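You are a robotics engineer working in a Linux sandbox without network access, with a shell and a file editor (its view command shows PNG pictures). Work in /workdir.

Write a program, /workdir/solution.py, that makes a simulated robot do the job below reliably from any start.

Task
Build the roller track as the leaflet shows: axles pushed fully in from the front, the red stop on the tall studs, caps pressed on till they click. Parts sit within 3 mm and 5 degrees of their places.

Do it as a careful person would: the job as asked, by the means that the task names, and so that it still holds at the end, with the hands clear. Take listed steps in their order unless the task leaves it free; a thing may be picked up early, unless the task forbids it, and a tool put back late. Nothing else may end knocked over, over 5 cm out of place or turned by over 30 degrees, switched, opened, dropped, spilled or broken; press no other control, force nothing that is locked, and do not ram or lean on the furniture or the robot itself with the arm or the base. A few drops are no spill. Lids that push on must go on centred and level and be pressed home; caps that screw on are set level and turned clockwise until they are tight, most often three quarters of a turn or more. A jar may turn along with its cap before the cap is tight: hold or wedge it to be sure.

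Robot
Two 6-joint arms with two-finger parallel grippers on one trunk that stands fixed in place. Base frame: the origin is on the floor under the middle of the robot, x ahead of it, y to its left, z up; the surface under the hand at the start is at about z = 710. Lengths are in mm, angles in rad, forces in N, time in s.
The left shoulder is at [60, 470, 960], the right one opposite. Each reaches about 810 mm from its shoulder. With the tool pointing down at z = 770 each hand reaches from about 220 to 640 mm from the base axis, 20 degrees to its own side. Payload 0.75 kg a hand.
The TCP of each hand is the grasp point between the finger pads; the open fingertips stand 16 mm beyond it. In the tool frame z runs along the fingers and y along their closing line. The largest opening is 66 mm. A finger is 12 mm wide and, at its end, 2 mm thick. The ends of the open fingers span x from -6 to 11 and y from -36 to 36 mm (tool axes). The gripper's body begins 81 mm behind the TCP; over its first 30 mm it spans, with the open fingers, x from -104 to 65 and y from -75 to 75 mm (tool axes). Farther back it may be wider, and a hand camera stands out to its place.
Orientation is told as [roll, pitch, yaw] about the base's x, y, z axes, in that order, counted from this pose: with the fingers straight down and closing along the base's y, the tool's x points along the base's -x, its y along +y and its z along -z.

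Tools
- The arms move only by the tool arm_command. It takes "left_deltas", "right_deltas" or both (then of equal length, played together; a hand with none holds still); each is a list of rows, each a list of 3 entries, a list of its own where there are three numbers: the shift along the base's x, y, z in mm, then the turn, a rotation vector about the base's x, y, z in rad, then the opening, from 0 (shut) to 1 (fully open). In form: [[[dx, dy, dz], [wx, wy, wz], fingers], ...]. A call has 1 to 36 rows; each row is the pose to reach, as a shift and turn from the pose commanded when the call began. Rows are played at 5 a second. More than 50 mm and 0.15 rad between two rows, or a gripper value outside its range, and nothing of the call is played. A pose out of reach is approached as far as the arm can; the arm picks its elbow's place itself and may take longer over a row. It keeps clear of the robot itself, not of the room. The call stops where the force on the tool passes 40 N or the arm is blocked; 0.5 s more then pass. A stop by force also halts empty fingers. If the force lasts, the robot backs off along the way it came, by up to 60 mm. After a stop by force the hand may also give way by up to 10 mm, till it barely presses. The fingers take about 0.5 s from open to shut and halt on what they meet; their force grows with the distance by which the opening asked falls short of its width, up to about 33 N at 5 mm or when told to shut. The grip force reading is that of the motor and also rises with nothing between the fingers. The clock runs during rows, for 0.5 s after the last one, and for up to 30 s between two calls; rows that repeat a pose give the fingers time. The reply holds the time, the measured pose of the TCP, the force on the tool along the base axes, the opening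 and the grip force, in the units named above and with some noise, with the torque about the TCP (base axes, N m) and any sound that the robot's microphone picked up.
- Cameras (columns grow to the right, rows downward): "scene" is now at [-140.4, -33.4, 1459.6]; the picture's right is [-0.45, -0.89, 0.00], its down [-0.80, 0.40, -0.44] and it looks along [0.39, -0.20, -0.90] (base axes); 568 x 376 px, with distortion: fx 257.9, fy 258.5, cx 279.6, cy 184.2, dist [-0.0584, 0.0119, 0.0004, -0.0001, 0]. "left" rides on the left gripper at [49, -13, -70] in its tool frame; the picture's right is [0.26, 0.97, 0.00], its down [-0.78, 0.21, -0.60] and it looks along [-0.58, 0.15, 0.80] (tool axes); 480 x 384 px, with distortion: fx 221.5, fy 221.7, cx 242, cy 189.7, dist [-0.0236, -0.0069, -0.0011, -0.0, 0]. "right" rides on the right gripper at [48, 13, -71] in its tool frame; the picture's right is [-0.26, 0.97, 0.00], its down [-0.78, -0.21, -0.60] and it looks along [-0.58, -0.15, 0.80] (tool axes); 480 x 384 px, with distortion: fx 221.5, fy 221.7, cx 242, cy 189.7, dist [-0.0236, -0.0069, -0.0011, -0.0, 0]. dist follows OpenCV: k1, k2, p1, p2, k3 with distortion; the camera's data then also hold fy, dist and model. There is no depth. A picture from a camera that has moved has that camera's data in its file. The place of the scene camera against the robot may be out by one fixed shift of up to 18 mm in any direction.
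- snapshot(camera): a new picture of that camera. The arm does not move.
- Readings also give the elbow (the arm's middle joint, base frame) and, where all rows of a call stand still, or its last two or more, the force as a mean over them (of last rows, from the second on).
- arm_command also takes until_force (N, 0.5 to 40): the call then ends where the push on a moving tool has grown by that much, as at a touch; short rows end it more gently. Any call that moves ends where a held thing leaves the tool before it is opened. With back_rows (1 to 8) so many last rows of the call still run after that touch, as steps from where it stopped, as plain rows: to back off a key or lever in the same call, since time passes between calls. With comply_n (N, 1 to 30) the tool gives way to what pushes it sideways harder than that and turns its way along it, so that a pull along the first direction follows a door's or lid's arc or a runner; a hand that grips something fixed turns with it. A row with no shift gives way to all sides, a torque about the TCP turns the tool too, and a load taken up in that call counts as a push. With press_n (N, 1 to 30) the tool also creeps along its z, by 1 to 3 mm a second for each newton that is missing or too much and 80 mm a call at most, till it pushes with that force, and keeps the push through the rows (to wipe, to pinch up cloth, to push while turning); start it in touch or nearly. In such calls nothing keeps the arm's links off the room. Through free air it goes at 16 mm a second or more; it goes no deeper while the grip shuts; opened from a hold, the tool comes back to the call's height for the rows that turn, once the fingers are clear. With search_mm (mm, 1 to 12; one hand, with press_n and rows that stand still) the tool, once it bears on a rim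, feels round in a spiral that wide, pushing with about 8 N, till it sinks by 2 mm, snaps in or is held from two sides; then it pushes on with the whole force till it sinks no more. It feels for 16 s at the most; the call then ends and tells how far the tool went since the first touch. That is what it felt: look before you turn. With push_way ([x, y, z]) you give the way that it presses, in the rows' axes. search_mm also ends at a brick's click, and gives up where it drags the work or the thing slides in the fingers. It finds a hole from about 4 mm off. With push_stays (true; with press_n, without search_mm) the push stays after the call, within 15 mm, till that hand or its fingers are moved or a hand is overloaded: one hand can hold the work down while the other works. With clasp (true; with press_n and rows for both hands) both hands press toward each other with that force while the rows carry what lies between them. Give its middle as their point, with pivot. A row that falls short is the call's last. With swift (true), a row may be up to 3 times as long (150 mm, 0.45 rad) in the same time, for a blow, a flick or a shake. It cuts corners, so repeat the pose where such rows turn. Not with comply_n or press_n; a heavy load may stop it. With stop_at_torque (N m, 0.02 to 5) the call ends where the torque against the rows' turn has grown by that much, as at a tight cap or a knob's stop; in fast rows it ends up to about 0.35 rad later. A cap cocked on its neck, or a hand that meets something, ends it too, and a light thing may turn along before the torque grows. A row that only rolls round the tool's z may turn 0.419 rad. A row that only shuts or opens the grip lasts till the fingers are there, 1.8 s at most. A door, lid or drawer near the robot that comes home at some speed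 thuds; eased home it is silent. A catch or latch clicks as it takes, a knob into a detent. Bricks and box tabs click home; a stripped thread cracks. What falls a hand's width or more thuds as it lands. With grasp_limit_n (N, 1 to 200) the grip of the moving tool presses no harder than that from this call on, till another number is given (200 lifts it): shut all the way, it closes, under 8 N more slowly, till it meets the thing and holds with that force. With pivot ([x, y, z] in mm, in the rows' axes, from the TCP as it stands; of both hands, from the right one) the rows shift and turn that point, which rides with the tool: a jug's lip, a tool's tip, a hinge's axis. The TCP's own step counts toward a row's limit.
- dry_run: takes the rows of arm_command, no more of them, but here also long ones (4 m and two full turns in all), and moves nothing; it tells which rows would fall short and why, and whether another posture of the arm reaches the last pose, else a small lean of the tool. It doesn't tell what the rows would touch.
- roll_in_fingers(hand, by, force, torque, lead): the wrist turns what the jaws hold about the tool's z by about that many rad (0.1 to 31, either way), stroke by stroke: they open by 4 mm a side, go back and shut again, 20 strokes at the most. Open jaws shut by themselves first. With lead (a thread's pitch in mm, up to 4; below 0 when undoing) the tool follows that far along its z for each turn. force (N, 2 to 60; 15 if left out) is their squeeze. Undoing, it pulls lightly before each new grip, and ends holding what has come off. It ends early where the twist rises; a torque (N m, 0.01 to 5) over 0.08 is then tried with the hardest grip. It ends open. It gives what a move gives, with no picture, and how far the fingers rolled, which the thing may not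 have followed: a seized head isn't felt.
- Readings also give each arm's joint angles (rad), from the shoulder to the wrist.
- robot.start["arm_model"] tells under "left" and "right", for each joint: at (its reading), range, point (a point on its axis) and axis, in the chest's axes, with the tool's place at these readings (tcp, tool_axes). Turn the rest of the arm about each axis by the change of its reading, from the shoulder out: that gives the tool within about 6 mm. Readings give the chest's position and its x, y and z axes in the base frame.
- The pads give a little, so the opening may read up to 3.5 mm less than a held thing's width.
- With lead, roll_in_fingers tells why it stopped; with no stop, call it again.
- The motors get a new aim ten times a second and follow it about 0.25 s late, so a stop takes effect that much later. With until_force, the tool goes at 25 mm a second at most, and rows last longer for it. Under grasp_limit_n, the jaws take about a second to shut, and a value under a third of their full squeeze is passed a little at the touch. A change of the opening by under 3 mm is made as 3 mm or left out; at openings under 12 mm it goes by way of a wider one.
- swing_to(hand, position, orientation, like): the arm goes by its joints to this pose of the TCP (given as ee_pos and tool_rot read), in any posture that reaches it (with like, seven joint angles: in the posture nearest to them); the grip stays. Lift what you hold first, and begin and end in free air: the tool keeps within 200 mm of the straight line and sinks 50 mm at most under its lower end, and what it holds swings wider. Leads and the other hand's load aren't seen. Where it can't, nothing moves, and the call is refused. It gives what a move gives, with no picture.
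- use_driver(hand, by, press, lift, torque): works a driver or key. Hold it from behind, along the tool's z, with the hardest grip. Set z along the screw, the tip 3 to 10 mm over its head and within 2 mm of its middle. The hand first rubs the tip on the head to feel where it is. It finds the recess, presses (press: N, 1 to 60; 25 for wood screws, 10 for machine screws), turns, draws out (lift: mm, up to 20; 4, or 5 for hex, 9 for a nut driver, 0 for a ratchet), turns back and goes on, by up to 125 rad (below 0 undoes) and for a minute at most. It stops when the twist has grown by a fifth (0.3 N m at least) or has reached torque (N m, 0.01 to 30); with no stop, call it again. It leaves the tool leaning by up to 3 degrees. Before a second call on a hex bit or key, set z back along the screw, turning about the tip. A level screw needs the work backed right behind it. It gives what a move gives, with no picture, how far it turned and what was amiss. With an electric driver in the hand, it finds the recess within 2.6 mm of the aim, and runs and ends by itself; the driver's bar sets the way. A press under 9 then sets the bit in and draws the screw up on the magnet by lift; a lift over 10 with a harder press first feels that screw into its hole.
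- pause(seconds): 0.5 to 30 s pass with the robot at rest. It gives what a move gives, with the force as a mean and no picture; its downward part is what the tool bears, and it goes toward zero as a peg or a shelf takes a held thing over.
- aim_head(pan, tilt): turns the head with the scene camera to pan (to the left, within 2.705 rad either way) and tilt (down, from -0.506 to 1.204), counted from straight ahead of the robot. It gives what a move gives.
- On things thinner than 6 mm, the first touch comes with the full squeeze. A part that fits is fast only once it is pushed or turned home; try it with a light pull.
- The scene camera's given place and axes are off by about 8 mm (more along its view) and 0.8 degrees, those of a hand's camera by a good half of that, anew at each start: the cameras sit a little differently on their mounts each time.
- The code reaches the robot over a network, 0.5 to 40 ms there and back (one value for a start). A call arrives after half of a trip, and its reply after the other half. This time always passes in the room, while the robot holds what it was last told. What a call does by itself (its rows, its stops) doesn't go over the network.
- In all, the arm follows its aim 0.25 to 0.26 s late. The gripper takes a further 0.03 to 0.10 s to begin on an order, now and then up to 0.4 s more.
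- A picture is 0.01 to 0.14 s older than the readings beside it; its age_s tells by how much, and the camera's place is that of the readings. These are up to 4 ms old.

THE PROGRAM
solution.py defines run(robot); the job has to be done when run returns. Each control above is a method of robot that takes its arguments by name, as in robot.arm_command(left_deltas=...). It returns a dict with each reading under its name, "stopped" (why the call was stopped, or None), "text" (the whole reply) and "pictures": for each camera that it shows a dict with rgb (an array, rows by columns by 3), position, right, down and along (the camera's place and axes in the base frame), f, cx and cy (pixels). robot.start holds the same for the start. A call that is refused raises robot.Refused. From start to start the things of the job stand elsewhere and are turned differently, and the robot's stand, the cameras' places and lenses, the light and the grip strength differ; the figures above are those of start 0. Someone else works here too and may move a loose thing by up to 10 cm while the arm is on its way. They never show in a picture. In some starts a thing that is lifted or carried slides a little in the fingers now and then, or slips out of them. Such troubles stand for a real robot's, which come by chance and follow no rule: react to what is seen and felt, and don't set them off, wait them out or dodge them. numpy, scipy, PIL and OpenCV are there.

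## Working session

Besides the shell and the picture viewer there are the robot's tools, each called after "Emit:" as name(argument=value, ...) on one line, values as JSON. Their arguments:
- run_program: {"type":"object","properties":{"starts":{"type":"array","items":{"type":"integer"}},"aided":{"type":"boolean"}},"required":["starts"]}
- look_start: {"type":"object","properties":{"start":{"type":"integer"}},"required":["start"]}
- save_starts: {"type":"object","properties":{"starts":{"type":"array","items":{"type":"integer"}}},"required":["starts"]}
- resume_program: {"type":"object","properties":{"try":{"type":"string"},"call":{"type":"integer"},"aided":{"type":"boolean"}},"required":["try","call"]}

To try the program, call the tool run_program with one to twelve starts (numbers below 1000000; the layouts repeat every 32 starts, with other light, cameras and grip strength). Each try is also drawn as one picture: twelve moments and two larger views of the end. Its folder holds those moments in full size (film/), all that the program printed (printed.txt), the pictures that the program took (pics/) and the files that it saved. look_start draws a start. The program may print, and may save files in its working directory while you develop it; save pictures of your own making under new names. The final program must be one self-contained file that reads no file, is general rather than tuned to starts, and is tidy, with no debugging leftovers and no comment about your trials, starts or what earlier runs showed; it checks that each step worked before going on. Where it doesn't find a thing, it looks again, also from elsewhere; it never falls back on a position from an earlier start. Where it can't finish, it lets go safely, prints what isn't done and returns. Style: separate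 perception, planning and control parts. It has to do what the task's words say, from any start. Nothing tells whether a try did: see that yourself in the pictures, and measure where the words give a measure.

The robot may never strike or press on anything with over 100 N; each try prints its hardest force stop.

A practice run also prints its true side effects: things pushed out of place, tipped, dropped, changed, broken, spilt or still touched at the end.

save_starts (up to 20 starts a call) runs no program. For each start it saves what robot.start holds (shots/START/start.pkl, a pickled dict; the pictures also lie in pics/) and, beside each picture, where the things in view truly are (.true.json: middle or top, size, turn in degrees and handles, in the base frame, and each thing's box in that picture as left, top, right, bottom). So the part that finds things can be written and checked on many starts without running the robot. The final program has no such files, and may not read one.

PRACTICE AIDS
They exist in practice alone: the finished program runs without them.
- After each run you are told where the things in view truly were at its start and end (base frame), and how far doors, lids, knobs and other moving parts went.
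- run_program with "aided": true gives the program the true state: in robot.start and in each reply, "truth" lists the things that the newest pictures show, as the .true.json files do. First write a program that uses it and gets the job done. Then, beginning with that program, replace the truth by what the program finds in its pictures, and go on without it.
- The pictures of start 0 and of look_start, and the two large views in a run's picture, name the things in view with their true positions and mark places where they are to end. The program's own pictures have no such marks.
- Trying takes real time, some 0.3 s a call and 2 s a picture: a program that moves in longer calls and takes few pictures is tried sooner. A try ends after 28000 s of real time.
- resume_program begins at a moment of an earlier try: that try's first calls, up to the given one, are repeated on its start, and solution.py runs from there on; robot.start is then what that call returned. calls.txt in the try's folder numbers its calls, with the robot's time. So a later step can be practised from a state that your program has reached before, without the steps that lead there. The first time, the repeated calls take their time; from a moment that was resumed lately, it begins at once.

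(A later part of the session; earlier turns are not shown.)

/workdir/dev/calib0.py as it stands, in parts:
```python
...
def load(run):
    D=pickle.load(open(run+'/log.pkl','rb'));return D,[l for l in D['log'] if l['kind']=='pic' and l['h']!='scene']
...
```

```bash
cd /workdir; cat dev/kin0.py dev/kit0.py dev/calib0.py dev/ba.py dev/viz.py; cat solution.py
```

```text
import numpy as np
from scipy.spatial.transform import Rotation as Rot
R0=np.diag([-1.,1,-1])
def rpy(r,p,y): return Rot.from_euler('xyz',[r,p,y]).as_matrix()@R0
def expm(w):
    t=np.sqrt(w@w)
    if t<1e-12: return np.eye(3)
    x,y,z=w/t;K=np.array([[0,-z,y],[z,0,-x],[-y,x,0]])
    return np.eye(3)+np.sin(t)*K+(1-np.cos(t))*K@K
def logm(R): return Rot.from_matrix(R).as_rotvec()
class Chain:
    def __init__(s,st,h):
        m=st['arm_model'][h];k=[0,1,3,4,5,6];s.k=k
        c=np.array([0,0,960.])
        s.at=np.array(m['at'])[k];s.pt=np.array(m['point'])[k]+c;s.ax=np.array(m['axis'])[k];s.ax/=np.linalg.norm(s.ax,axis=1)[:,None]
        s.rng=np.array(m['range'])[k];s.p=np.array(m['tcp'])+c;s.R=Rot.from_matrix(np.array(m['tool_axes']).T).as_matrix()
    def fk(s,q,jac=False):
        R=np.eye(3);t=np.zeros(3);A=[];P=[]
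        for i in range(6):
            A.append(R@s.ax[i]);P.append(R@s.pt[i]+t)
            E=expm(s.ax[i]*(q[i]-s.at[i]));t=t+R@(s.pt[i]-E@s.pt[i]);R=R@E
        p=R@s.p+t;Rt=R@s.R
        if not jac: return p,Rt
        A=np.array(A);P=np.array(P)
        return p,Rt,np.vstack([np.cross(A,p-P).T,A.T]),P
    def ik(s,p,R,q):
        q=np.array(q,float)
        for _ in range(60):
            p1,R1,J,_=s.fk(q,True);e=np.r_[p-p1,200*logm(R@R1.T)]
            if np.abs(e).max()<0.01: break
            J=J*np.array([1,1,1,200,200,200])[:,None]
            d=np.linalg.solve(J.T@J+25*np.eye(6),J.T@e);d*=min(1,0.3/np.abs(d).max())
            q=np.clip(q+d,s.rng[:,0],s.rng[:,1])
        return q,np.abs(e).max()
from b_solids import *
G=dict(bx=-42.5,bL=700.,bW=340.,by=0.,pL=316.,pW=124.,pz=12.,sx=48.,sy=143.,sh=63.5,th=86.5,sr=3.0,cx=22.,cw=6.,ch=11.,tw=9.,tH=30.,tS=25.,pitch=40.,cy=0.,
 hr=3.7,ar=3.8,az=24.,axr=3.5,hl=12.,px=0.,py=0.,railL=310.,railW=14.,railH=42.,rolr=15.,rolL=80.,bore=4.,hy=143.,stopx=48.,axL=127.,headr=8.)
def kit(g):
    g=type('g',(),g);c=np.array([g.px,g.py,0])
    s=[block((g.bW,g.bL,12),(g.bx,g.by,-6),'board'),block((g.pW,g.pL,g.pz),c+(0,0,g.pz/2),'plate')]
    for x in(-g.sx,g.sx):
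        for y,h in((g.sy,g.sh),(-g.sy,g.th)): s.append(turned(Z,[(g.pz,g.sr),(h-1.2,g.sr),(h,g.sr-1)],c+(x,y,0),'steel'))
    for x in(-g.cx,g.cx):
        s.append(block((g.cw,6*g.pitch+g.tw,g.ch),c+(x,g.cy,g.pz+g.ch/2),'black'))
        for k in range(-3,4):
            s.append(Solid([c+(x+a*g.cw/2,g.cy+k*g.pitch+b*w,g.pz+z) for a in(-1,1) for b in(-1,1) for w,z in((g.tw/2,g.ch),(g.tw/2,g.tS),(1,g.tH))],'black'))
    return s
def rail(g):
    g=type('g',(),g)
    return [block((g.railW,g.railL,g.railH),(0,0,0),'blue')]+[hole(Z,g.hr,(0,y,g.railH/2)) for y in(-g.hy,g.hy)]+[hole(X,g.ar,(x,(k-2.5)*g.pitch,g.az-21)) for k in range(6) for x in(-g.railW/2,g.railW/2)]
def roller(g):
    g=type('g',(),g);return [turned(X,[(-g.rolL/2,g.rolr),(g.rolL/2,g.rolr)],(0,0,0),'orange')]+[hole(X,g.bore,(x,0,0)) for x in(-g.rolL/2,g.rolL/2)]
def axle(g):
    g=type('g',(),g);L=g.axL/2
    return [turned(X,[(-L,g.headr),(-L+g.hl,g.headr)],(0,0,0),'black'),turned(X,[(-L+g.hl,g.axr),(L-5,g.axr),(L,g.axr-2)],(0,0,0),'steel')]
def stop(g):
    g=type('g',(),g);return [block((20,118,22),(0,0,0),'red')]+[hole(Z,g.hr,(0,y,11)) for y in(-g.stopx,g.stopx)]
def cap(g): return [turned(Z,[(-8.5,9),(6,9),(8.5,6.5)],(0,0,0),'yellow')]
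import pickle,sys,time
sys.path.insert(0,'/workdir/dev')
from viz import *
import kit0,kin0
from kit0 import G
np.set_printoptions(precision=2,suppress=True,linewidth=200)
G.update(tx=4.7,t0=0.6,tz=16.,kx=20.,ky=0.,kz=-36.,kox=17.,koy=23.,koz=-36.,fbx=12.,fby=20.,fx0=0.)
def finger(g,s):
    g=type('g',(),g);m=np.array([1,s,1])
    return [Solid(m*np.array([(g.fx0+g.tx,0,g.tz),(g.fx0-g.tx,0,g.tz),(g.fx0+g.tx,g.t0,g.tz),(g.fx0-g.tx,g.t0,g.tz),(g.kx,g.ky,g.kz),(g.kox,g.koy,g.koz),(-g.fbx,g.ky,-36),(-g.fbx,g.fby,-36)]),'black'),
      Solid(m*np.array([(x,y,z) for y in(-.5,26) for x,z in((21,-34),(31,-44),(33,-55),(25,-66),(-16,-66),(-14,-34))]),'black',False),block((42,27,30),(0,s*13,-75),'black',False)]
def campose(p): return pose(p['position'],Rotation.from_matrix(np.array([p['right'],p['down'],p['along']]).T).as_matrix())
def toolpose(r,h): return pose(r[h+'_ee_pos'],kin0.rpy(*r[h+'_tool_rot']))
def things(off,g=G,start=None):
    o=np.array(off,float);F=lambda p,s,n:(lambda f:(setattr(f,'kind',n),f)[1])(Frame(pose(o+p),solids=s))
    B=[F((468,-255,722),kit0.kit(g),'kit')];r=kit0.rail(g);ro=kit0.roller(g);ax=kit0.axle(g)
    B+=[F((x,-255,743),r,'rail') for x in(308,356)]+[F((571,-255,733),kit0.stop(g),'stop')]
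    B+=[F((x,y,737),ro,'roller') for x in(338.6,450.6) for y in(-55,3,61)]+[F((x,y,734),ax,'axle') for x in(354,506) for y in(-470,-520,-570)]
    return B
def coarse(pic,B,span=9,step=1.5):
    px=pic.grid(12)*1.3-pic.size*0.15;d,o,c=pic.cast(px,B);ok=c>=0
    if ok.sum()<20: return
    rays=pic.rays(px[ok]);c=c[ok];loc=rays@pic.frame.world[:3,:3]
    small=cv2.GaussianBlur(pic.rgb,(0,0),1.5)[::2,::2]
    maps=np.stack([cv2.GaussianBlur(likeness(small,k),(0,0),2) for k in range(len(NAMES))],-1)
    gm=np.mgrid[0:pic.size[0]:8,0:pic.size[1]:8];fm=(pic.cast(gm.reshape(2,-1).T.astype(float),pic.own)[1]>=0).reshape(gm.shape[1:]).T
    fm=cv2.resize(cv2.dilate(fm.astype('u1'),np.ones((3,3))),small.shape[1::-1],interpolation=cv2.INTER_NEAREST)>0
    maps=maps-0.5;maps[fm]=0
    w=np.where(c==0,0.4,1);best=(-1e9,None);a=np.arange(-span,span+.1,step)*DEG
    for rz in a[::2]:
        for rx in a:
            for ry in a:
                R=rot(np.array([rx,ry,rz]));l=loc@R;u=((pic._bent(l[:,:2]/l[:,2:])*pic.focal+pic.centre)/2).astype(int)
                i=(u[:,0]>=0)&(u[:,1]>=0)&(u[:,0]<maps.shape[1])&(u[:,1]<maps.shape[0])
                s=(maps[u[i,1],u[i,0],c[i]]*w[i]).sum()
                if s>best[0]: best=(s,R)
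    return best[1]
def load(run):
    D=pickle.load(open(run+'/log.pkl','rb'));return D,[l for l in D['log'] if l['kind']=='pic' and l['h']!='scene']
def setup(l,mount,g=G):
    h=l['h'];T=toolpose(l['r'],h);tool=Frame(T,spread(25,5));w=l['r'][h+'_grip_width']
    own=[Frame(pose((0,s*w/2,0)),parent=tool,solids=finger(g,s)) for s in(1,-1)]
    for f,s in zip(own,(1,-1)): f.kind='f+' if s>0 else 'f-'
    cam=Frame(inv(T)@campose(l['pic']) if mount is None else mount,spread(5,0.6),parent=tool)
    return tool,cam,Picture(l['pic'],cam,own)
if __name__=='__main__':
    D,P=load('runs/005_start5');B=things(D['off']);ims=[]
    for l in [P[i] for i in (0,3,7,9,12,40)]:
        tool,cam,pic=setup(l,None);t=time.time();pic.balance(B)
        f=Fit([pic],B,[cam],traced=pic.own,windows=(25,12,6,3,2));print(gap(cam.local,inv(tool.local)@campose(l['pic'])),f.support())
        R=coarse(pic,B);tool.local=cam.world@pose(r=R)@inv(cam.local);print(pic.balance(B));t1=time.time()
        f=Fit([pic],B,[tool],windows=(14,10,6,4,2,2));e=gap(tool.local,toolpose(l['r'],l['h']));print(e[:3],e[3:]/DEG,f.support(),t1-t,time.time()-t1)
        ims.append(draw(f.edges[0],1.6))
    montage(ims[:4],2,'tmp/m1.png')
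from calib0 import *
import json,c_fit
from scipy.spatial import cKDTree
def shapes(g): return dict(kit=kit0.kit(g),rail=kit0.rail(g),stop=kit0.stop(g),roller=kit0.roller(g),axle=kit0.axle(g),cap=kit0.cap(g),**{'f+':finger(g,1),'f-':finger(g,-1)})
def derivs(g,keys):
    S=shapes(g);P=[shapes({**g,k:g[k]+0.01}) for k in keys];out={}
    for n,sol in S.items():
        pts=[];D=[]
        for j,s in enumerate(sol):
            d=s.corners[None]-s.points[:,None];al=(d*s.tangents[:,None]).sum(-1);on=np.linalg.norm(d-al[...,None]*s.tangents[:,None],axis=-1)<1e-4
            a=np.where(on,al,np.inf).argmin(1);b=np.where(on,al,-np.inf).argmax(1);i=np.arange(len(a));w=(-al[i,a]/(al[i,b]-al[i,a]))[:,None,None]
            dc=np.stack([(p[n][j].corners-s.corners)/0.01 for p in P],-1)
            pts.append(s.points);D.append(dc[a]*(1-w)+dc[b]*w)
        out[n]=(cKDTree(np.vstack(pts)),np.vstack(D))
    return S,out
def init(runs):
    data=[]
    for run in runs:
        D,P=load(run);s=int(run.split('start')[1]);B=things(D['off'])
        for t in D['start']['truth']:
            if t['name']=='red end stop': B[3].local=pose(t['centre'],rot(Z*(t['yaw']+90)*DEG))
        for b in B[1:]: b.cov=spread(np.array([2,2,.3 if b.kind=='axle' else .01]),np.array([.01,.01,1]))
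        mounts={}
        for h in('right','left'):
            Ph=[l for l in P if l['h']==h];m=None
            for l in [l for l in Ph if l['r'][h+'_grip_width']>60][:1]:
                tool,cam,pic=setup(l,None);pic.balance(B,np.ones(3));cam.cov=spread(5,0.3);Fit([pic],B,[cam],traced=pic.own,windows=(25,12,6,3,2));m=cam.local
                nominal=inv(tool.local)@campose(l['pic'])
            items=[];gain=np.ones(3)
            for l in Ph:
                tool,cam,pic=setup(l,m);gain=pic.balance(B,gain);R=coarse(pic,B)
                if R is None: continue
                tool.local=cam.world@pose(r=R)@inv(cam.local);gain=pic.balance(B,gain)
                f=Fit([pic],B,[tool],windows=(14,10,6,4,2,2));n,sh=f.support(B[0])
                if n>100 and f.support()[1]>0.42: items.append(dict(l=l,tool=tool.local,gain=gain))
            print(run,h,len(items),'of',len(Ph))
            data.append(dict(run=run,h=h,B=B,mount=m,nominal=nominal,items=items,start=D['start']))
    return data
def build(d,it,g,S):
    tool=Frame(it['tool']);w=it['l']['r'][d['h']+'_grip_width']
    own=[Frame(pose((0,s*w/2,0)),parent=tool,solids=S['f+' if s>0 else 'f-']) for s in(1,-1)]
    own[0].kind,own[1].kind='f+','f-'
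    cam=Frame(d['mount'],parent=tool);pic=Picture(it['l']['pic'],cam,own);pic.rgb=pic.raw*it['gain'].astype('f4');return tool,cam,pic
def ba(data,g,keys,window,scale,g0,verbose=True):
    S,DV=derivs(g,keys);K=len(keys);col={};n=K
    for d in data:
        for b in d['B']:
            b.solids=S[b.kind]
            if b.cov is not None and id(b) not in col: col[id(b)]=n;n+=6;b.prior=getattr(b,'prior',b.local)
        col[id(d)]=n;n+=6
        for it in d['items']: col[id(it)]=n;n+=6
    H=np.zeros((n,n));v=np.zeros(n);H[:K,:K]+=np.eye(K)/4;v[:K]+=np.array([g0[k]-g[k] for k in keys])/4;stats={}
    def prior(c,cov,e): W=np.linalg.inv(cov);H[c:c+6,c:c+6]+=W;v[c:c+6]+=W@e
    for b in {id(b):b for d in data for b in d['B'] if b.cov is not None}.values(): prior(col[id(b)],b.cov,gap(b.prior,b.local))
    for d in data:
        prior(col[id(d)],spread(3,0.3),gap(d['nominal'],d['mount']))
        for it in d['items']:
            tool,cam,pic=build(d,it,g,S);e=Edges(pic,d['B'],None,window);fr=[tool,cam]+[b for b in d['B'] if b.cov is not None]
            r,J=e.linearised({f:6*i for i,f in enumerate(fr)},6*len(fr));e.residual=r
            Js=np.zeros((len(r),K))
            for k in np.unique(e.owner):
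                b=e.bodies[k];m=e.owner==k;tree,D=DV[b.kind];D=D[tree.query(e.local[m])[1]]
                pw=apply(b.world,e.local[m]);p0=pic.project(pw)
                gr=np.stack([((pic.project(pw+0.01*b.world[:3,a])-p0)*e.normal[m]).sum(1)/0.01 for a in range(3)],1)
                Js[m]=np.einsum('na,nak->nk',gr,D)
            J=np.c_[Js,J];idx=np.r_[np.arange(K),np.concatenate([col[id(x)]+np.arange(6) for x in [it,d]+fr[2:]])]
            w=e.quality/(1+(r/scale)**2)/(0.5+scale)**2*np.where(e.inner==NAMES.index('board'),0.3,1)
            H[np.ix_(idx,idx)]+=J.T@(J*w[:,None]);v[idx]-=J.T@(w*r);prior(col[id(it)],spread(30,8),np.zeros(6))
            it['share']=((e.quality>0)&(np.abs(r)<1)).mean();it['info']=(J[:,K:K+6].T@(J[:,K:K+6]*w[:,None]))
            kinds=np.array([b.kind[0] if b.kind[0]=='f' else '' for b in e.bodies])[e.owner]
            for kk,a,b_,q,x in zip(kinds,e.inner,e.outer,e.quality,r): stats.setdefault((kk+NAMES[a],NAMES[b_] if b_>=0 else '-'),[]).append(x if q>0 else np.nan)
    x=np.linalg.solve(H,v);sd=np.sqrt(np.diag(np.linalg.inv(H))[:K])
    for i,k in enumerate(keys): g[k]=float(g[k]+x[i])
    for b in {id(b):b for d in data for b in d['B'] if b.cov is not None}.values(): b.local=nudged(b.local,x[col[id(b)]:][:6])
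    for d in data:
        d['mount']=nudged(d['mount'],x[col[id(d)]:][:6])
        for it in d['items']: it['tool']=nudged(it['tool'],x[col[id(it)]:][:6])
    sh=np.array([it['share'] for d in data for it in d['items']]);print('share',np.percentile(sh,[0,10,50,90]))
    if verbose:
        print(' '.join(f'{k}={g[k]:.2f}' +('?' if s>0.3 else '') for k,s in zip(keys,sd)))
        for k,r in sorted(stats.items()):
            r=np.array(r);ok=r[np.isfinite(r)]
            if len(r)>800 and len(ok): print(k,len(r),'found %.2f med %.2f mad %.2f'%(len(ok)/len(r),np.median(ok),1.48*np.median(np.abs(ok-np.median(ok)))))
KEYS='bx bL bW by pL pW pz sx sy sh th sr cx cw ch tw tH tS pitch cy hr ar az axr hl bore hy stopx tx t0 kx ky kz kox koy fbx'.split()
if __name__=='__main__':
    data=init([f'runs/005_start{s}' for s in(1,5,10,12)]);g=dict(G)
    for w,s in((8,3),(8,2),(6,1.5),(4,1),(3,.7)): ba(data,g,KEYS,w,s,G,w==3)
    pickle.dump((data,g),open('tmp/ba.pkl','wb'))
from c_fit import *
def draw(edges,k=2,rot=True,text=''):
    im=np.clip(edges.picture.rgb,0,255)[:,:,::-1];im=(255*(im/255.)**0.75).astype('u1');im=cv2.resize(im,None,fx=k,fy=k,interpolation=cv2.INTER_CUBIC)
    res=getattr(edges,'residual',np.zeros(len(edges.owner)))
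    pts=np.zeros((len(edges.owner),3))
    for j in np.unique(edges.owner): pts[edges.owner==j]=apply(edges.bodies[j].world,edges.local[edges.owner==j])
    px=edges.picture.project(pts) if len(pts) else []
    for p,q,r in zip(px,edges.quality,res):
        c=(0,0,255) if q==0 else (0,255,0) if abs(r)<0.5 else (0,255,255) if abs(r)<1 else (255,0,255)
        x,y=((p+.5)*k-.5).round().astype(int)
        if 0<=y<im.shape[0] and 0<=x<im.shape[1]: im[y:y+(2 if k>1.4 else 1),x:x+(2 if k>1.4 else 1)]=c
    if rot and im.shape[1]==int(round(480*k)): im=im[::-1,::-1].copy()
    cv2.putText(im,text,(3,14),0,0.5,(0,255,255),1)
    return im
def montage(ims,cols,path):
    H=max(i.shape[0] for i in ims);W=max(i.shape[1] for i in ims)
    ims=[np.pad(i,((0,H-i.shape[0]),(0,W-i.shape[1]),(0,0))) for i in ims]
    while len(ims)%cols: ims.append(np.zeros_like(ims[0]))
    cv2.imwrite(path,np.vstack([np.hstack(ims[i:i+cols]) for i in range(0,len(ims),cols)]))
import numpy as np, time, os, pickle, sys
sys.path.insert(0,'/workdir/dev')
from kin0 import *
np.set_printoptions(precision=1,suppress=True,linewidth=200)
LOG=[]
def run(robot):
    st=robot.start;H=('left','right');ch={h:Chain(st,h) for h in H}
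    qc={h:np.array(st[h+'_joint angles'])[ch[h].k] for h in H};g={h:1 for h in H};last=dict(st)
    def log(r,tag,h,show=False):
        last.update(r);q=np.array(r[h+'_joint angles'])[ch[h].k]
        LOG.append(dict(kind='move',tag=tag,h=h,qc=qc[h].copy(),q=q,r=r))
        extra=[x for x in r['text'].split('\n') if not x.startswith(('left','right','chest','head','time'))]
        if show: print(tag,r['time'],'cmd',ch[h].fk(qc[h])[0],'p',r[h+'_ee_pos'],r[h+'_tool_rot'],'e',((qc[h]-q)*1e3).round(0),'f',r.get(h+'_mean force',r[h+'_contact_force']),r[h+'_moment'],r['stopped'],extra)
    def play(h,qs,tag,show=False,**kw):
        p0,R0_=ch[h].fk(qc[h]);rows=[]
        for q in qs:
            p,R=ch[h].fk(q);rows.append([list(p-p0),list(logm(R@R0_.T)),g[h]])
        r=robot.arm_command(**{h+'_deltas':rows},**kw);qc[h]=np.array(qs[-1]);log(r,tag,h,show);return r
    def to(h,p,R,tag='',hold=0,show=False,n=None,**kw):
        q,e=ch[h].ik(np.array(p,float),R,qc[h])
        if e>1: print('unreach',tag,p,e)
        n=n or int(np.abs(q-qc[h]).sum()/0.14)+1
        qs=[qc[h]+(q-qc[h])*k/n for k in range(1,n+1)]+[q]*hold
        for i in range(0,len(qs),36): r=play(h,qs[i:i+36],tag,show,**kw)
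        return r
    def snap(c):
        r=robot.snapshot(camera=c);LOG.append(dict(kind='pic',h=c,pic=r['pictures'][c],r={k:v for k,v in last.items() if k!='pictures'}))
    print(robot.dry_run(right_deltas=[[[0,0,0],[0,0,0],1],[[600,0,0],[0,0,0],1]])['text'])
    print(robot.dry_run(right_deltas=[[[0,0,0],[0,0,0],1]]))
    to('left',[330,250,950],rpy(0,0,0))
    for p in ([380,-60,900],[382,-60,900],[380,-60,890]):
        q,_=ch['right'].ik(np.array(p,float),rpy(0,0,0),qc['right'])
        r=robot.swing_to(hand='right',position=p,orientation=[0,0,0]);qc['right']=q;log(r,'swing','right',True)
    to('left',[380,140,900],rpy(-0.9,0,0)@np.eye(3)) if 0 else None
    RL=Rot.from_euler('z',-np.pi/2).as_matrix()@rpy(0,-0.9,0)
    to('left',[380,110,930],RL,'obs',2,True)
    for yaw in (0,0.8,np.pi/2,2.4,-0.8,-np.pi/2):
        to('right',[380,-60,900],rpy(0,0,yaw),hold=1);snap('left')
    g['right']=0
    to('right',[380,-60,900],rpy(0,0,-np.pi/2),hold=3);snap('left')
    to('right',[380,-60,900],rpy(0,0,0),hold=3);snap('left')
    to('left',[330,250,950],RL)
    P=np.array([400,-340,800.])
    to('right',P,rpy(0,0,0),'above',2,True)
    for z in list(range(750,660,-8))+[690,720,740,760,780]:
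        r=to('right',[400,-340,z],rpy(0,0,0),'press',2,True)
        if r['stopped']: break
    to('right',P,rpy(0,0,0),'above',2,True)
    to('right',[400,-340,700],rpy(0,0,0),'until',0,True,n=20,until_force=4)
    r=robot.pause(seconds=1);log(r,'pause','right',True)
    for pn in (10,25):
        r=robot.arm_command(right_deltas=[[[0,0,0],[0,0,0],0]]*15,press_n=pn);log(r,'press_n','right',True)
        r=robot.pause(seconds=1);log(r,'pause','right',True)
    for i in range(4):
        r=robot.arm_command(right_deltas=[[[0,0,10],[0,0,0],0]]*3);log(r,'up','right',True)
    pickle.dump(dict(log=LOG,start=st),open('log.pkl','wb'))
```

View /workdir/tmp/up_0_scene.png

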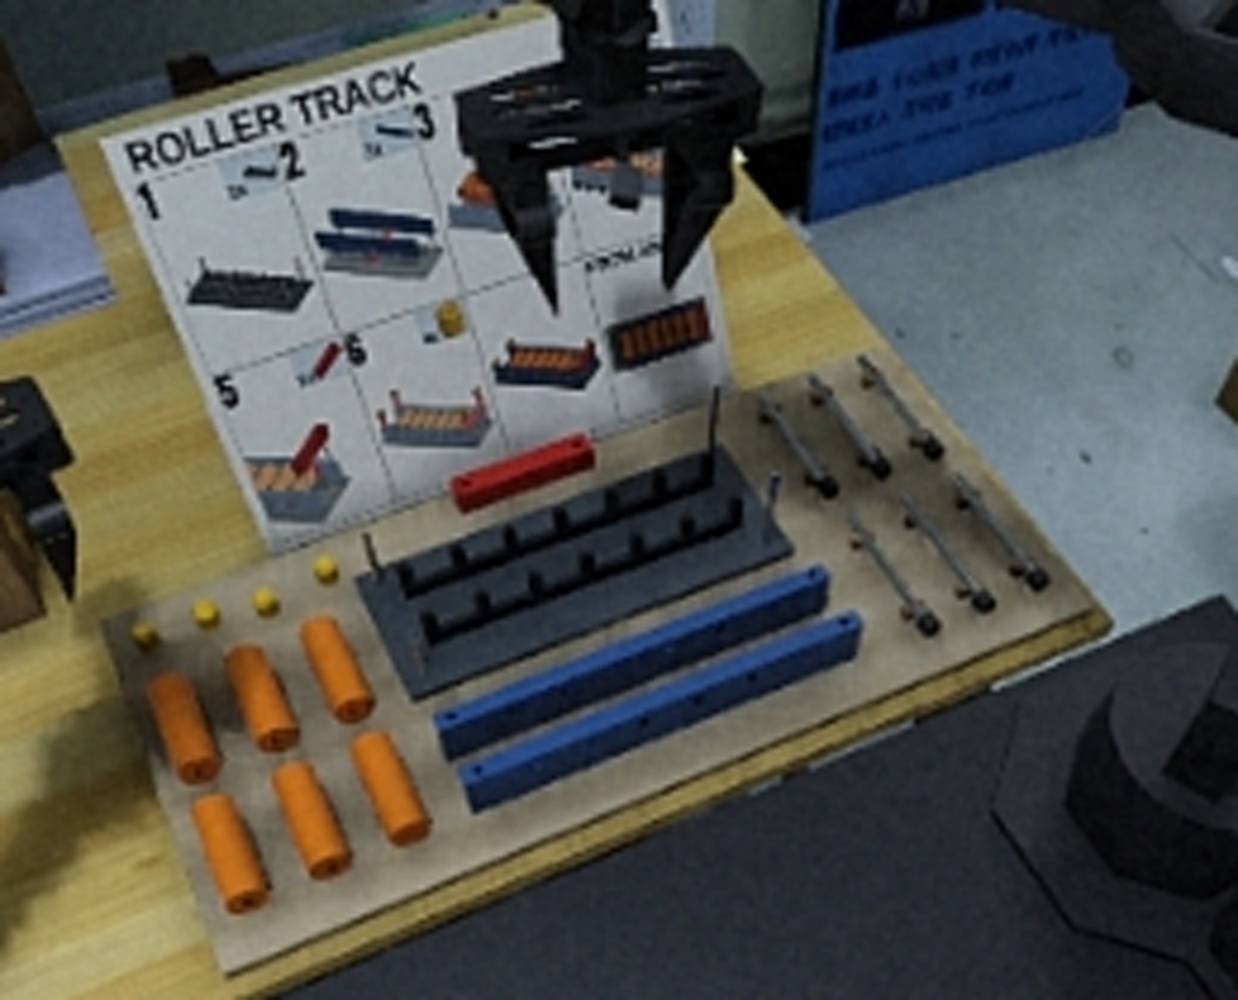

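View /workdir/tmp/m1.png

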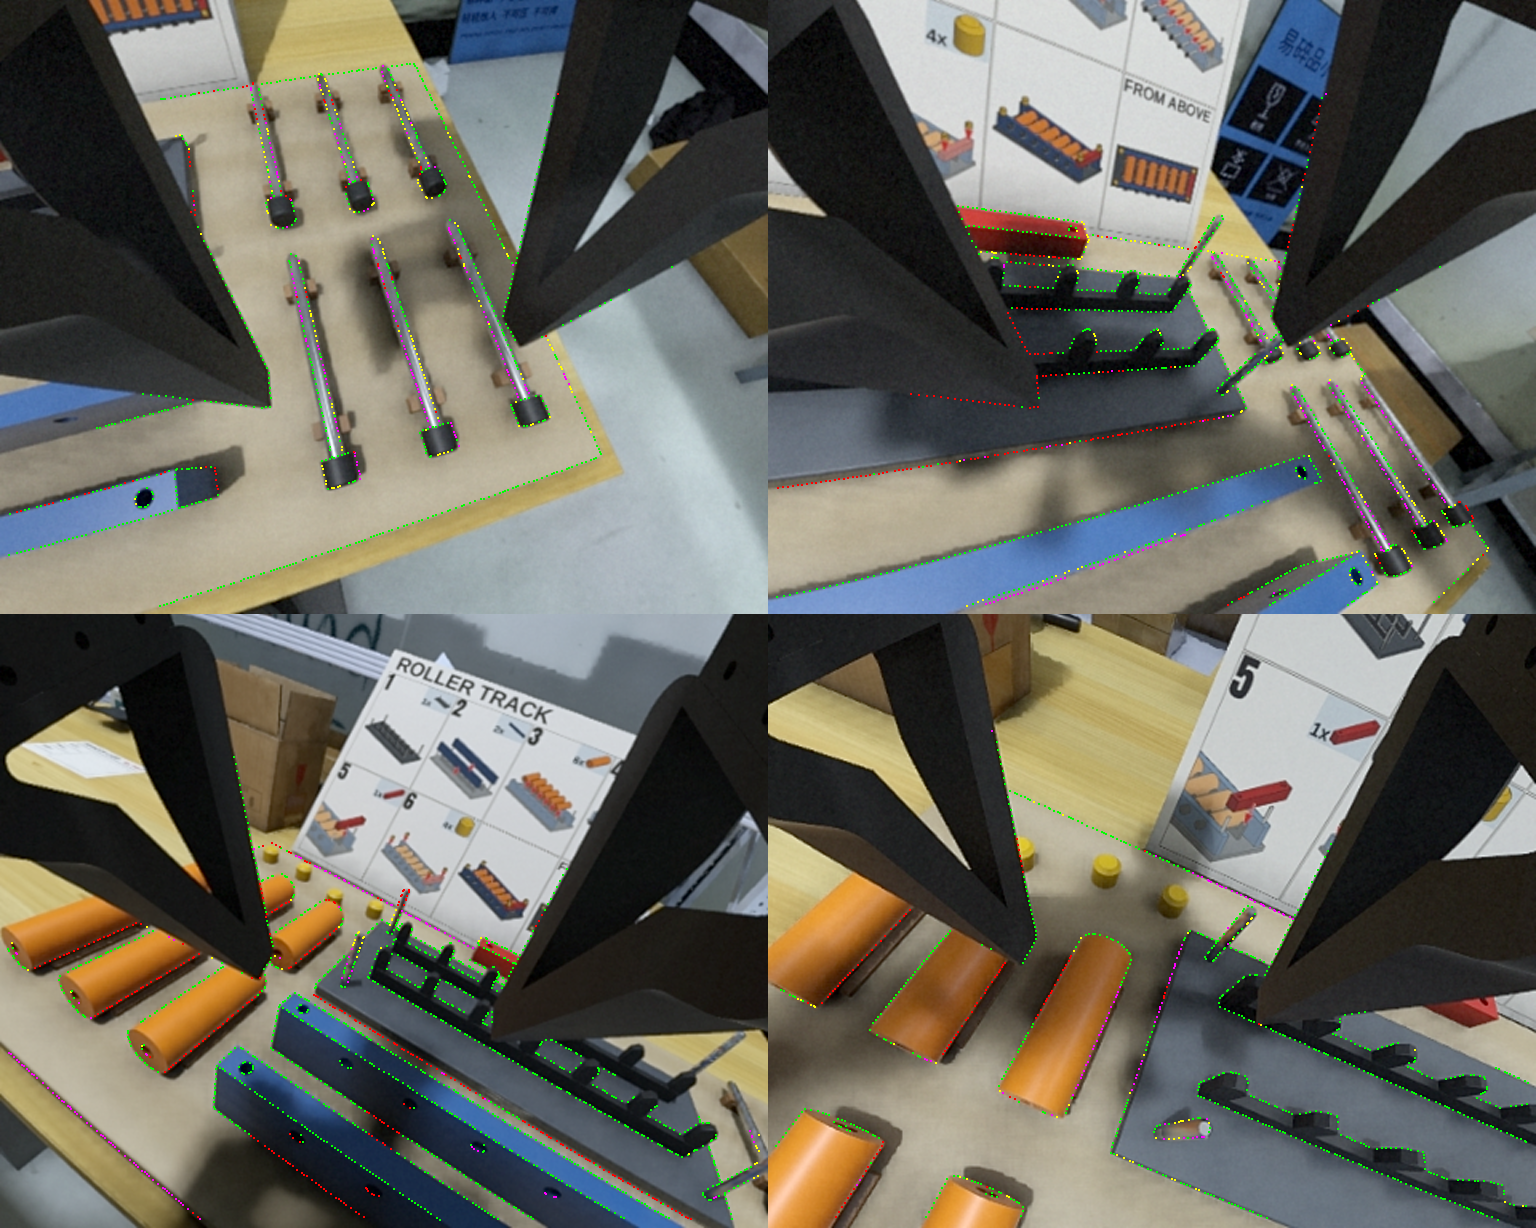

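```bash
cd /workdir; cat runs/007_start12/printed.txt; python -c "
import pickle
d=pickle.load(open('shots/0/start.pkl','rb'));print(d['arm_model']);print(d['text']);print([k for k in d])
"; cat shots/0/pics/000_scene.true.json | head -c 5000
```

```text
right hand would fall short: row 2 (row 2: the arm is stretched; short by 432.0 mm and 0.0 rad; no clear posture reaches the last pose from here)
{'stopped': None, 'text': 'every row is in reach', 'every row is in reach': '', 'pictures': {}}
swing 4.0 cmd [380. -60. 900.] p [377.9, -64.6, 894.2] [-0.016, 0.014, 0.003] e [  2.  -0. -17.  -1.  -1.   6.] f [-4.7, -5.8, 0.2] [-0.1, 0.09, 0.01] None []
swing 4.7 cmd [382. -60. 900.] p [378.7, -63.3, 893.3] [-0.012, 0.012, 0.002] e [ -1.  -1. -20.  -1.   4.   2.] f [-3.8, -6.4, 0.6] [-0.02, 0.03, 0.0] None []
swing 5.5 cmd [380. -60. 890.] p [380.1, -61.4, 887.9] [-0.004, 0.004, 0.003] e [ 2. -2. -3. -1. -0.  5.] f [0.9, 0.3, 2.6] [-0.11, 0.1, 0.0] None []
obs 13.0 cmd [380. 110. 930.] p [377.7, 109.0, 933.3] [-0.021, -0.906, -1.574] e [  1.  -1.  13.  12. -29. -13.] f [-0.22, 0.11, 1.68] [0.03, 0.05, -0.09] None []
unreach  [380, -60, 900] 304.3632957516644
unreach  [380, -60, 900] 150.1968694238627
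unreach  [380, -60, 900] 150.19686942386278
unreach  [380, -60, 900] 464.3445545968149
unreach above [ 400. -340.  800.] 572.3960124056089
above 34.0 cmd [ 400.1 -339.4  800.1] p [398.5, -340.2, 792.3] [0.002, -0.014, -2.854] e [ -0. -23.   3.   1.   3.   9.] f [3.48, 4.61, -0.19] [0.03, -0.01, -0.02] None []
unreach press [400, -340, 750] 572.8828248784561
press 35.4 cmd [ 400.1 -339.8  750.1] p [402.1, -341.3, 763.4] [0.0, 0.009, -2.845] e [  4.  37.   0.   2. -30.  23.] f [-15.48, -6.95, 29.15] [0.14, -0.06, 0.11] stopped in row 5 (right hand): the force on the tool passed its limit at 49 N (the readings are from after the stop); the commanded pose is now the measured one ['stops so far: 1, the hardest at 49 N', 'stopped in row 5 (right hand): the force on the tool passed its limit at 49 N (the readings are from after the stop); the commanded pose is now the measured one']
unreach above [ 400. -340.  800.] 572.8514028687987
above 37.0 cmd [ 400.1 -339.8  799.9] p [396.7, -341.7, 802.2] [0.003, -0.014, -2.852] e [  0.   8.  -2.   2. -20.  13.] f [-0.22, -0.28, -3.31] [0.05, -0.16, 0.06] None ['stops so far: 1, the hardest at 49 N']
unreach until [400, -340, 700] 572.5364119373781
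until 38.4 cmd [ 400.1 -339.8  700.1] p [401.5, -339.6, 800.5] [0.002, 0.007, -2.852] e [  -1.  279.   -9.    2. -265.    9.] f [0.9, 0.5, -1.0] [0.02, -0.15, 0.04] stopped in row 4 (right hand): the force on the tool changed by as much as was asked; the commanded pose now lies on the row's line, as far along as the tool got ['stops so far: 1, the hardest at 49 N', "stopped in row 4 (right hand): the force on the tool changed by as much as was asked; the commanded pose now lies on the row's line, as far along as the tool got"]
pause 39.9 cmd [ 400.1 -339.8  700.1] p [401.3, -339.7, 800.5] [0.002, 0.007, -2.852] e [  -1.  279.  -10.    2. -265.    9.] f [1.7, 0.93, -1.17] [-0.02, -0.14, 0.01] None ['stops so far: 1, the hardest at 49 N']
press_n 43.4 cmd [ 400.1 -339.8  700.1] p [405.1, -338.1, 766.9] [0.0, 0.021, -2.845] e [  -1.  190.  -14.    1. -155.   18.] f [-2.46, -1.33, 7.59] [0.69, -0.59, 0.16] None ['stops so far: 1, the hardest at 49 N']
pause 44.9 cmd [ 400.1 -339.8  700.1] p [405.0, -338.1, 766.9] [0.0, 0.021, -2.845] e [  -1.  190.  -14.    1. -155.   18.] f [-3.88, -2.56, 11.8] [0.44, -0.39, 0.08] None ['stops so far: 1, the hardest at 49 N']
press_n 46.4 cmd [ 400.1 -339.8  700.1] p [405.6, -338.0, 766.7] [0.0, 0.028, -2.836] e [   1.  190.  -17.    1. -146.   28.] f [-12.14, -5.64, 23.1] [0.64, -0.59, 0.13] stopped in row 5 (right hand): the force on the tool passed its limit at 42 N (the readings are from after the stop); the commanded pose is now the measured one ['stops so far: 2, the hardest at 49 N', 'stopped in row 5 (right hand): the force on the tool passed its limit at 42 N (the readings are from after the stop); the commanded pose is now the measured one']
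pause 47.9 cmd [ 400.1 -339.8  700.1] p [405.5, -338.1, 766.8] [0.0, 0.028, -2.836] e [   1.  192.  -17.    1. -146.   28.] f [-2.7, -2.01, 6.95] [0.23, -0.18, 0.07] None ['stops so far: 2, the hardest at 49 N']
up 49.0 cmd [ 400.1 -339.8  700.1] p [400.3, -340.1, 767.8] [0.009, 0.0, -2.843] e [  -2.  193.  -17.   13. -179.    7.] f [-0.65, -0.62, -3.22] [0.04, -0.11, 0.02] None ['stops so far: 2, the hardest at 49 N']
up 50.2 cmd [ 400.1 -339.8  700.1] p [400.2, -340.3, 778.3] [0.009, 0.0, -2.843] e [  -2.  221.  -16.   13. -206.    7.] f [0.1, -0.47, -3.88] [0.06, -0.17, -0.01] None ['stops so far: 2, the hardest at 49 N']
up 51.3 cmd [ 400.1 -339.8  700.1] p [400.4, -339.7, 788.0] [0.009, 0.0, -2.843] e [  -4.  246.  -12.   13. -234.    6.] f [-0.55, -0.49, -3.73] [0.05, -0.12, 0.01] None ['stops so far: 2, the hardest at 49 N']
up 52.4 cmd [ 400.1 -339.8  700.1] p [400.9, -339.8, 797.7] [0.009, 0.002, -2.843] e [  -4.  270.   -9.   13. -263.    6.] f [-0.51, -0.49, -3.66] [0.04, -0.14, 0.0] None ['stops so far: 2, the hardest at 49 N']
{'left': {'at': [0.81455, 0.54559, 0.0, 1.12033, 0.0014, 1.49191, 0.8121], 'range': [[-3.05433, 3.05433], [-1.81514, 1.22173], [0.0, 0.0], [0.03491, 3.10669], [-3.05433, 3.05433], [-1.8326, 2.19911], [-3.05433, 3.05433]], 'point': [[60.0, 470.0, -48.0], [60.0, 470.0, 0.0], [60.0, 470.0, 0.0], [201.8, 319.7, 225.6], [338.4, 174.9, 206.6], [406.7, 102.5, 197.1], [405.4, 103.6, 92.4]], 'axis': [[0.0, 0.0, -1.0], [0.7274, 0.6862, 0.0], [0.0, 0.0, 0.0], [0.7274, 0.6862, 0.0], [-0.6831, 0.7241, 0.0949], [0.7273, 0.6863, -0.0014], [0.0121, -0.0108, 0.9999]], 'slides': [False, False, False, False, False, False, False], 'tcp': [404.3, 104.7, -2.6], 'tool_axes': [[-0.9999, 0.0014, 0.0113], [0.0015, 0.9999, 0.0108], [-0.0113, 0.0108, -0.9999]]},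 'right': {'at': [0.50265, 0.18535, 0.0, 1.46765, -0.00157, 1.50046, 0.50056], 'range': [[-3.05433, 3.05433], [-1.81514, 1.22173], [0.0, 0.0], [0.03491, 3.10669], [-3.05433, 3.05433], [-1.8326, 2.19911], [-3.05433, 3.05433]], 'point': [[60.0, -470.0, -48.1], [60.0, -470.0, 0.0], [60.0, -470.0, 0.0], [159.7, -415.2, 283.9], [334.4, -319.1, 267.5], [421.7, -271.1, 259.3], [420.7, -271.9, 154.5]], 'axis': [[0.0, 0.0, 1.0], [-0.4818, 0.8763, 0.0], [0.0, 0.0, 0.0], [-0.4818, 0.8763, 0.0], [0.8733, 0.4801, -0.082], [-0.4819, 0.8762, -0.0016], [-0.0095, -0.0071, -0.9999]], 'slides': [False, False, False, False, False, False, False], 'tcp': [419.9, -272.5, 59.6], 'tool_axes': [[-1.0, -0.0014, 0.0087], [-0.0015, 1.0, -0.0071], [-0.0087, -0.0071, -0.9999]]}}
time: 0.0
left_ee_pos: [404.4, 104.6, 957.4]
left_tool_rot: [0.01, 0.011, -0.002]
left_contact_force: [1.0, 0.5, 0.6]
left_moment: [-0.03, 0.03, -0.03]
left_grip_width: 66.1
left_finger_force: 0.1
left_joint angles: [0.815, 0.546, 0.0, 1.121, 0.002, 1.492, 0.812]
left_elbow: [202.1, 320.1, 1186.1]
right_ee_pos: [419.7, -272.7, 1019.5]
right_tool_rot: [-0.007, 0.009, 0.002]
right_contact_force: [0.0, -0.2, 0.0]
right_moment: [-0.01, 0.0, -0.02]
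right_grip_width: 66.1
right_finger_force: 0.1
right_joint angles: [0.503, 0.185, 0.0, 1.468, -0.002, 1.501, 0.501]
right_elbow: [160.0, -414.9, 1243.9]
chest position: [0.1, 0.0, 959.8]
chest axes: [[1.0, -0.0002, 0.0], [0.0002, 1.0, 0.0], [0.0, 0.0, 1.0]]
head pan, tilt: [-0.464, 1.115]
['stopped', 'text', 'time', 'left_ee_pos', 'left_tool_rot', 'left_contact_force', 'left_moment', 'left_grip_width', 'left_finger_force', 'left_joint angles', 'left_elbow', 'right_ee_pos', 'right_tool_rot', 'right_contact_force', 'right_moment', 'right_grip_width', 'right_finger_force', 'right_joint angles', 'right_elbow', 'chest position', 'chest axes', 'head pan, tilt', 'pictures', 'arm_model']
{"time_s": 0.0, "things": [{"name": "blue side rail", "centre": [308.0, -255.0, 743.0], "size": [310.0, 14.0, 42.0], "yaw": -90.0, "tilt": 0, "foot_top_z": [722.0, 764.0], "box": [236, 128, 321, 171]}, {"name": "blue side rail", "centre": [356.0, -255.0, 743.0], "size": [310.0, 14.0, 42.0], "yaw": -90.0, "tilt": 0, "foot_top_z": [722.0, 764.0], "box": [231, 118, 314, 160]}, {"name": "orange roller", "centre": [339.0, 61.0, 737.0], "size": [30.0, 30.0, 80.0], "yaw": -90.0, "tilt": 90, "foot_top_z": [721.0, 753.0], "box": [180, 167, 197, 192]}, {"name": "headed axle", "centre": [354.0, -470.0, 734.0], "size": [16.0, 16.0, 127.0], "yaw": -90.0, "tilt": 90, "foot_top_z": [725.0, 743.0], "box": [318, 108, 338, 134]}, {"name": "orange roller", "centre": [339.0, 3.0, 737.0], "size": [30.0, 30.0, 80.0], "yaw": -90.0, "tilt": 90, "foot_top_z": [721.0, 753.0], "box": [197, 160, 213, 185]}, {"name": "headed axle", "centre": [354.0, -520.0, 734.0], "size": [16.0, 16.0, 127.0], "yaw": -90.0, "tilt": 90, "foot_top_z": [725.0, 743.0], "box": [329, 103, 349, 129]}, {"name": "orange roller", "centre": [338.0, -55.0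, 737.0], "size": [30.0, 30.0, 80.0], "yaw": -90.0, "tilt": 90, "foot_top_z": [721.0, 753.0], "box": [213, 154, 231, 178]}, {"name": "headed axle", "centre": [354.0, -570.0, 734.0], "size": [16.0, 16.0, 127.0], "yaw": -90.0, "tilt": 90, "foot_top_z": [725.0, 743.0], "box": [340, 99, 361, 124]}, {"name": "orange roller", "centre": [451.0, 61.0, 737.0], "size": [30.0, 30.0, 80.0], "yaw": -90.0, "tilt": 90, "foot_top_z": [721.0, 753.0], "box": [171, 141, 187, 165]}, {"name": "headed axle", "centre": [506.0, -470.0, 734.0], "size": [16.0, 16.0, 127.0], "yaw": -90.0, "tilt": 90, "foot_top_z": [725.0, 743.0], "box": [299, 82, 316, 105]}, {"name": "orange roller", "centre": [451.0, 3.0, 737.0], "size": [30.0, 30.0, 80.0], "yaw": -90.0, "tilt": 90, "foot_top_z": [721.0, 753.0], "box": [187, 136, 202, 158]}, {"name": "headed axle", "centre": [506.0, -520.0, 734.0], "size": [16.0, 16.0, 127.0], "yaw": -90.0, "tilt": 90, "foot_top_z": [725.0, 743.0], "box": [309, 78, 327, 101]}, {"name": "orange roller", "centre": [450.0, -55.0, 737.0], "size": [30.0, 30.0, 80.0], "yaw": -90.0, "tilt": 90, "foot_top_z": [721.0, 753.0], "box": [202, 129, 219, 152]}, {"name": "headed axle", "centre": [506.0, -570.0, 734.0], "size": [16.0, 16.0, 127.0], "yaw": -90.0, "tilt": 90, "foot_top_z": [725.0, 743.0], "box": [320, 74, 338, 97]}, {"name": "red end stop", "centre": [571.0, -255.0, 733.0], "size": [118.0, 20.0, 22.0], "yaw": -90.0, "tilt": 0, "foot_top_z": [722.0, 744.0], "box": [234, 91, 265, 108]}, {"name": "yellow stud cap", "centre": [549.0, 65.0, 730.0], "size": [18.0, 18.0, 17.0], "yaw": -90.0, "tilt": 0, "foot_top_z": [722.0, 739.0], "box": [167, 131, 174, 138]}]}
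```

```bash
cd /workdir; cat > tmp/lay2.py <<'E'
import json,numpy as np,pickle
for s in range(32):
    T={}
    for c in('scene','left','right'):
        for t in json.load(open(f'shots/{s}/pics/000_{c}.true.json'))['things']:
            T[(t['name'],tuple(t['centre']))]=t
    ax=np.array([k[1] for k in T if k[0]=='headed axle']);ro=np.array([k[1] for k in T if k[0]=='orange roller'])
    o=np.array([ax[:,0].min()+114,ax[:,1].max()+215,722]) if len(ax)==6 else np.array([ro[:,0].min()+130,ro[:,1].min()-200,722])
    print(s,o[:2],len(ax),len(ro),' '.join(f"{k[0].split()[-1]}{(np.array(k[1])-o).astype(int).tolist()[:2]}{t['yaw']+90:+.0f}" for k,t in T.items() if k[0] not in('headed axle','orange roller')))
E
python tmp/lay2.py
```

```text
0 [ 468. -255.] 6 6 rail[-160, 0]+0 rail[-112, 0]+0 stop[103, 0]+0 cap[81, 320]+0
1 [ 418. -104.] 6 6 rail[-159, -1]+0 rail[-111, -1]+0 stop[104, -1]+0 cap[81, 319]+0
2 [ 418. -255.] 6 6 rail[-160, 0]+0 rail[-112, 0]+0 stop[103, 0]+0 cap[74, 336]+121
3 [ 518. -205.] 6 6 rail[-160, 0]+0 rail[-112, 0]+0 stop[103, 0]+0 cap[81, 320]+0
4 [ 468. -255.] 6 6 rail[-160, 0]+0 rail[-112, 0]+0 stop[96, -13]+190 cap[81, 320]+0
5 [ 468. -105.] 6 6 rail[-160, 0]+0 rail[-112, 0]+0 stop[94, -15]+182 cap[72, 308]+73
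6 [ 468. -105.] 6 6 rail[-184, -27]+179 rail[-112, 0]+0 stop[103, 0]+0 cap[81, 320]+0
7 [ 468. -204.] 6 6 rail[-159, -1]+0 rail[-111, -1]+0 stop[104, -1]+0 cap[65, 335]+116
8 [ 468. -255.] 6 6 rail[-160, 0]+0 rail[-112, 0]+0 stop[103, 0]+0 cap[81, 320]+0
9 [ 518. -155.] 6 6 rail[-160, 0]+0 rail[-112, 0]+0 stop[103, 0]+0 cap[81, 320]+0
10 [468. -55.] 6 6 rail[-160, 0]+0 rail[-112, 0]+0 stop[103, 0]+0 cap[81, 320]+0
11 [ 468. -104.] 6 6 rail[-159, -1]+0 rail[-111, -1]+0 stop[104, -1]+0 cap[81, 319]+0
12 [ 468. -155.] 6 6 rail[-160, 0]+0 rail[-112, 0]+0 stop[103, 0]+0 cap[81, 320]+0
13 [ 518. -205.] 6 6 rail[-160, 0]+0 rail[-112, 0]+0 stop[103, 0]+0 cap[81, 320]+0
14 [ 418. -205.] 6 6 rail[-160, 0]+0 rail[-100, -24]+184 stop[103, 0]+0 cap[81, 320]+0
15 [ 468. -204.] 6 6 rail[-159, -1]+0 rail[-111, -1]+0 stop[104, -1]+0 cap[64, 324]-77
16 [ 468. -154.] 6 6 rail[-159, -1]+0 rail[-111, -1]+0 stop[104, -1]+0 cap[81, 319]+0
17 [ 418. -154.] 6 6 rail[-159, -1]+0 rail[-111, -1]+0 stop[104, -1]+0 cap[65, 308]+206
18 [ 468. -155.] 6 6 rail[-160, 0]+0 rail[-112, 0]+0 stop[103, 0]+0 cap[81, 320]+0
19 [ 518. -104.] 6 6 rail[-159, -1]+0 rail[-201, 82]+181 stop[104, -1]+0 cap[63, 334]+265
20 [ 468. -105.] 6 6 rail[-165, -28]-3 rail[-112, 0]+0 stop[103, 0]+0 cap[73, 339]-43
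21 [ 518. -155.] 6 6 rail[-160, 0]+0 rail[-198, 213]-2 stop[103, 0]+0 cap[81, 320]+0
22 [ 468. -105.] 6 6 rail[-160, 0]+0 rail[-112, 0]+0 stop[103, 0]+0 cap[81, 320]+0
23 [ 418. -155.] 6 6 rail[-160, 0]+0 rail[-112, 0]+0 stop[103, 0]+0 cap[81, 320]+0
24 [ 468. -154.] 6 6 rail[-159, -1]+0 rail[-111, -1]+0 stop[104, -1]+0 cap[81, 319]+0
25 [ 468. -205.] 6 6 rail[-160, 0]+0 rail[-112, 0]+0 stop[103, 0]+0 cap[81, 320]+0
26 [ 468. -105.] 6 6 rail[-160, 0]+0 rail[-112, 0]+0 stop[103, 0]+0 cap[81, 320]+0
27 [ 418. -155.] 6 6 rail[-160, 0]+0 rail[-112, 0]+0 stop[103, 0]+0 cap[81, 320]+0
28 [ 468. -155.] 6 6 rail[-160, 0]+0 rail[-112, 0]+0 stop[103, 0]+0 cap[81, 320]+0
29 [ 468. -204.] 6 6 rail[-159, -1]+0 rail[-111, -1]+0 stop[104, -1]+0 cap[81, 319]+0
30 [ 468. -155.] 6 6 rail[-160, 0]+0 rail[-112, 0]+0 stop[103, 0]+0 cap[81, 320]+0
31 [ 468. -205.] 6 6 rail[-160, 0]+0 rail[-112, 0]+0 stop[103, 0]+0 cap[81, 320]+0
```

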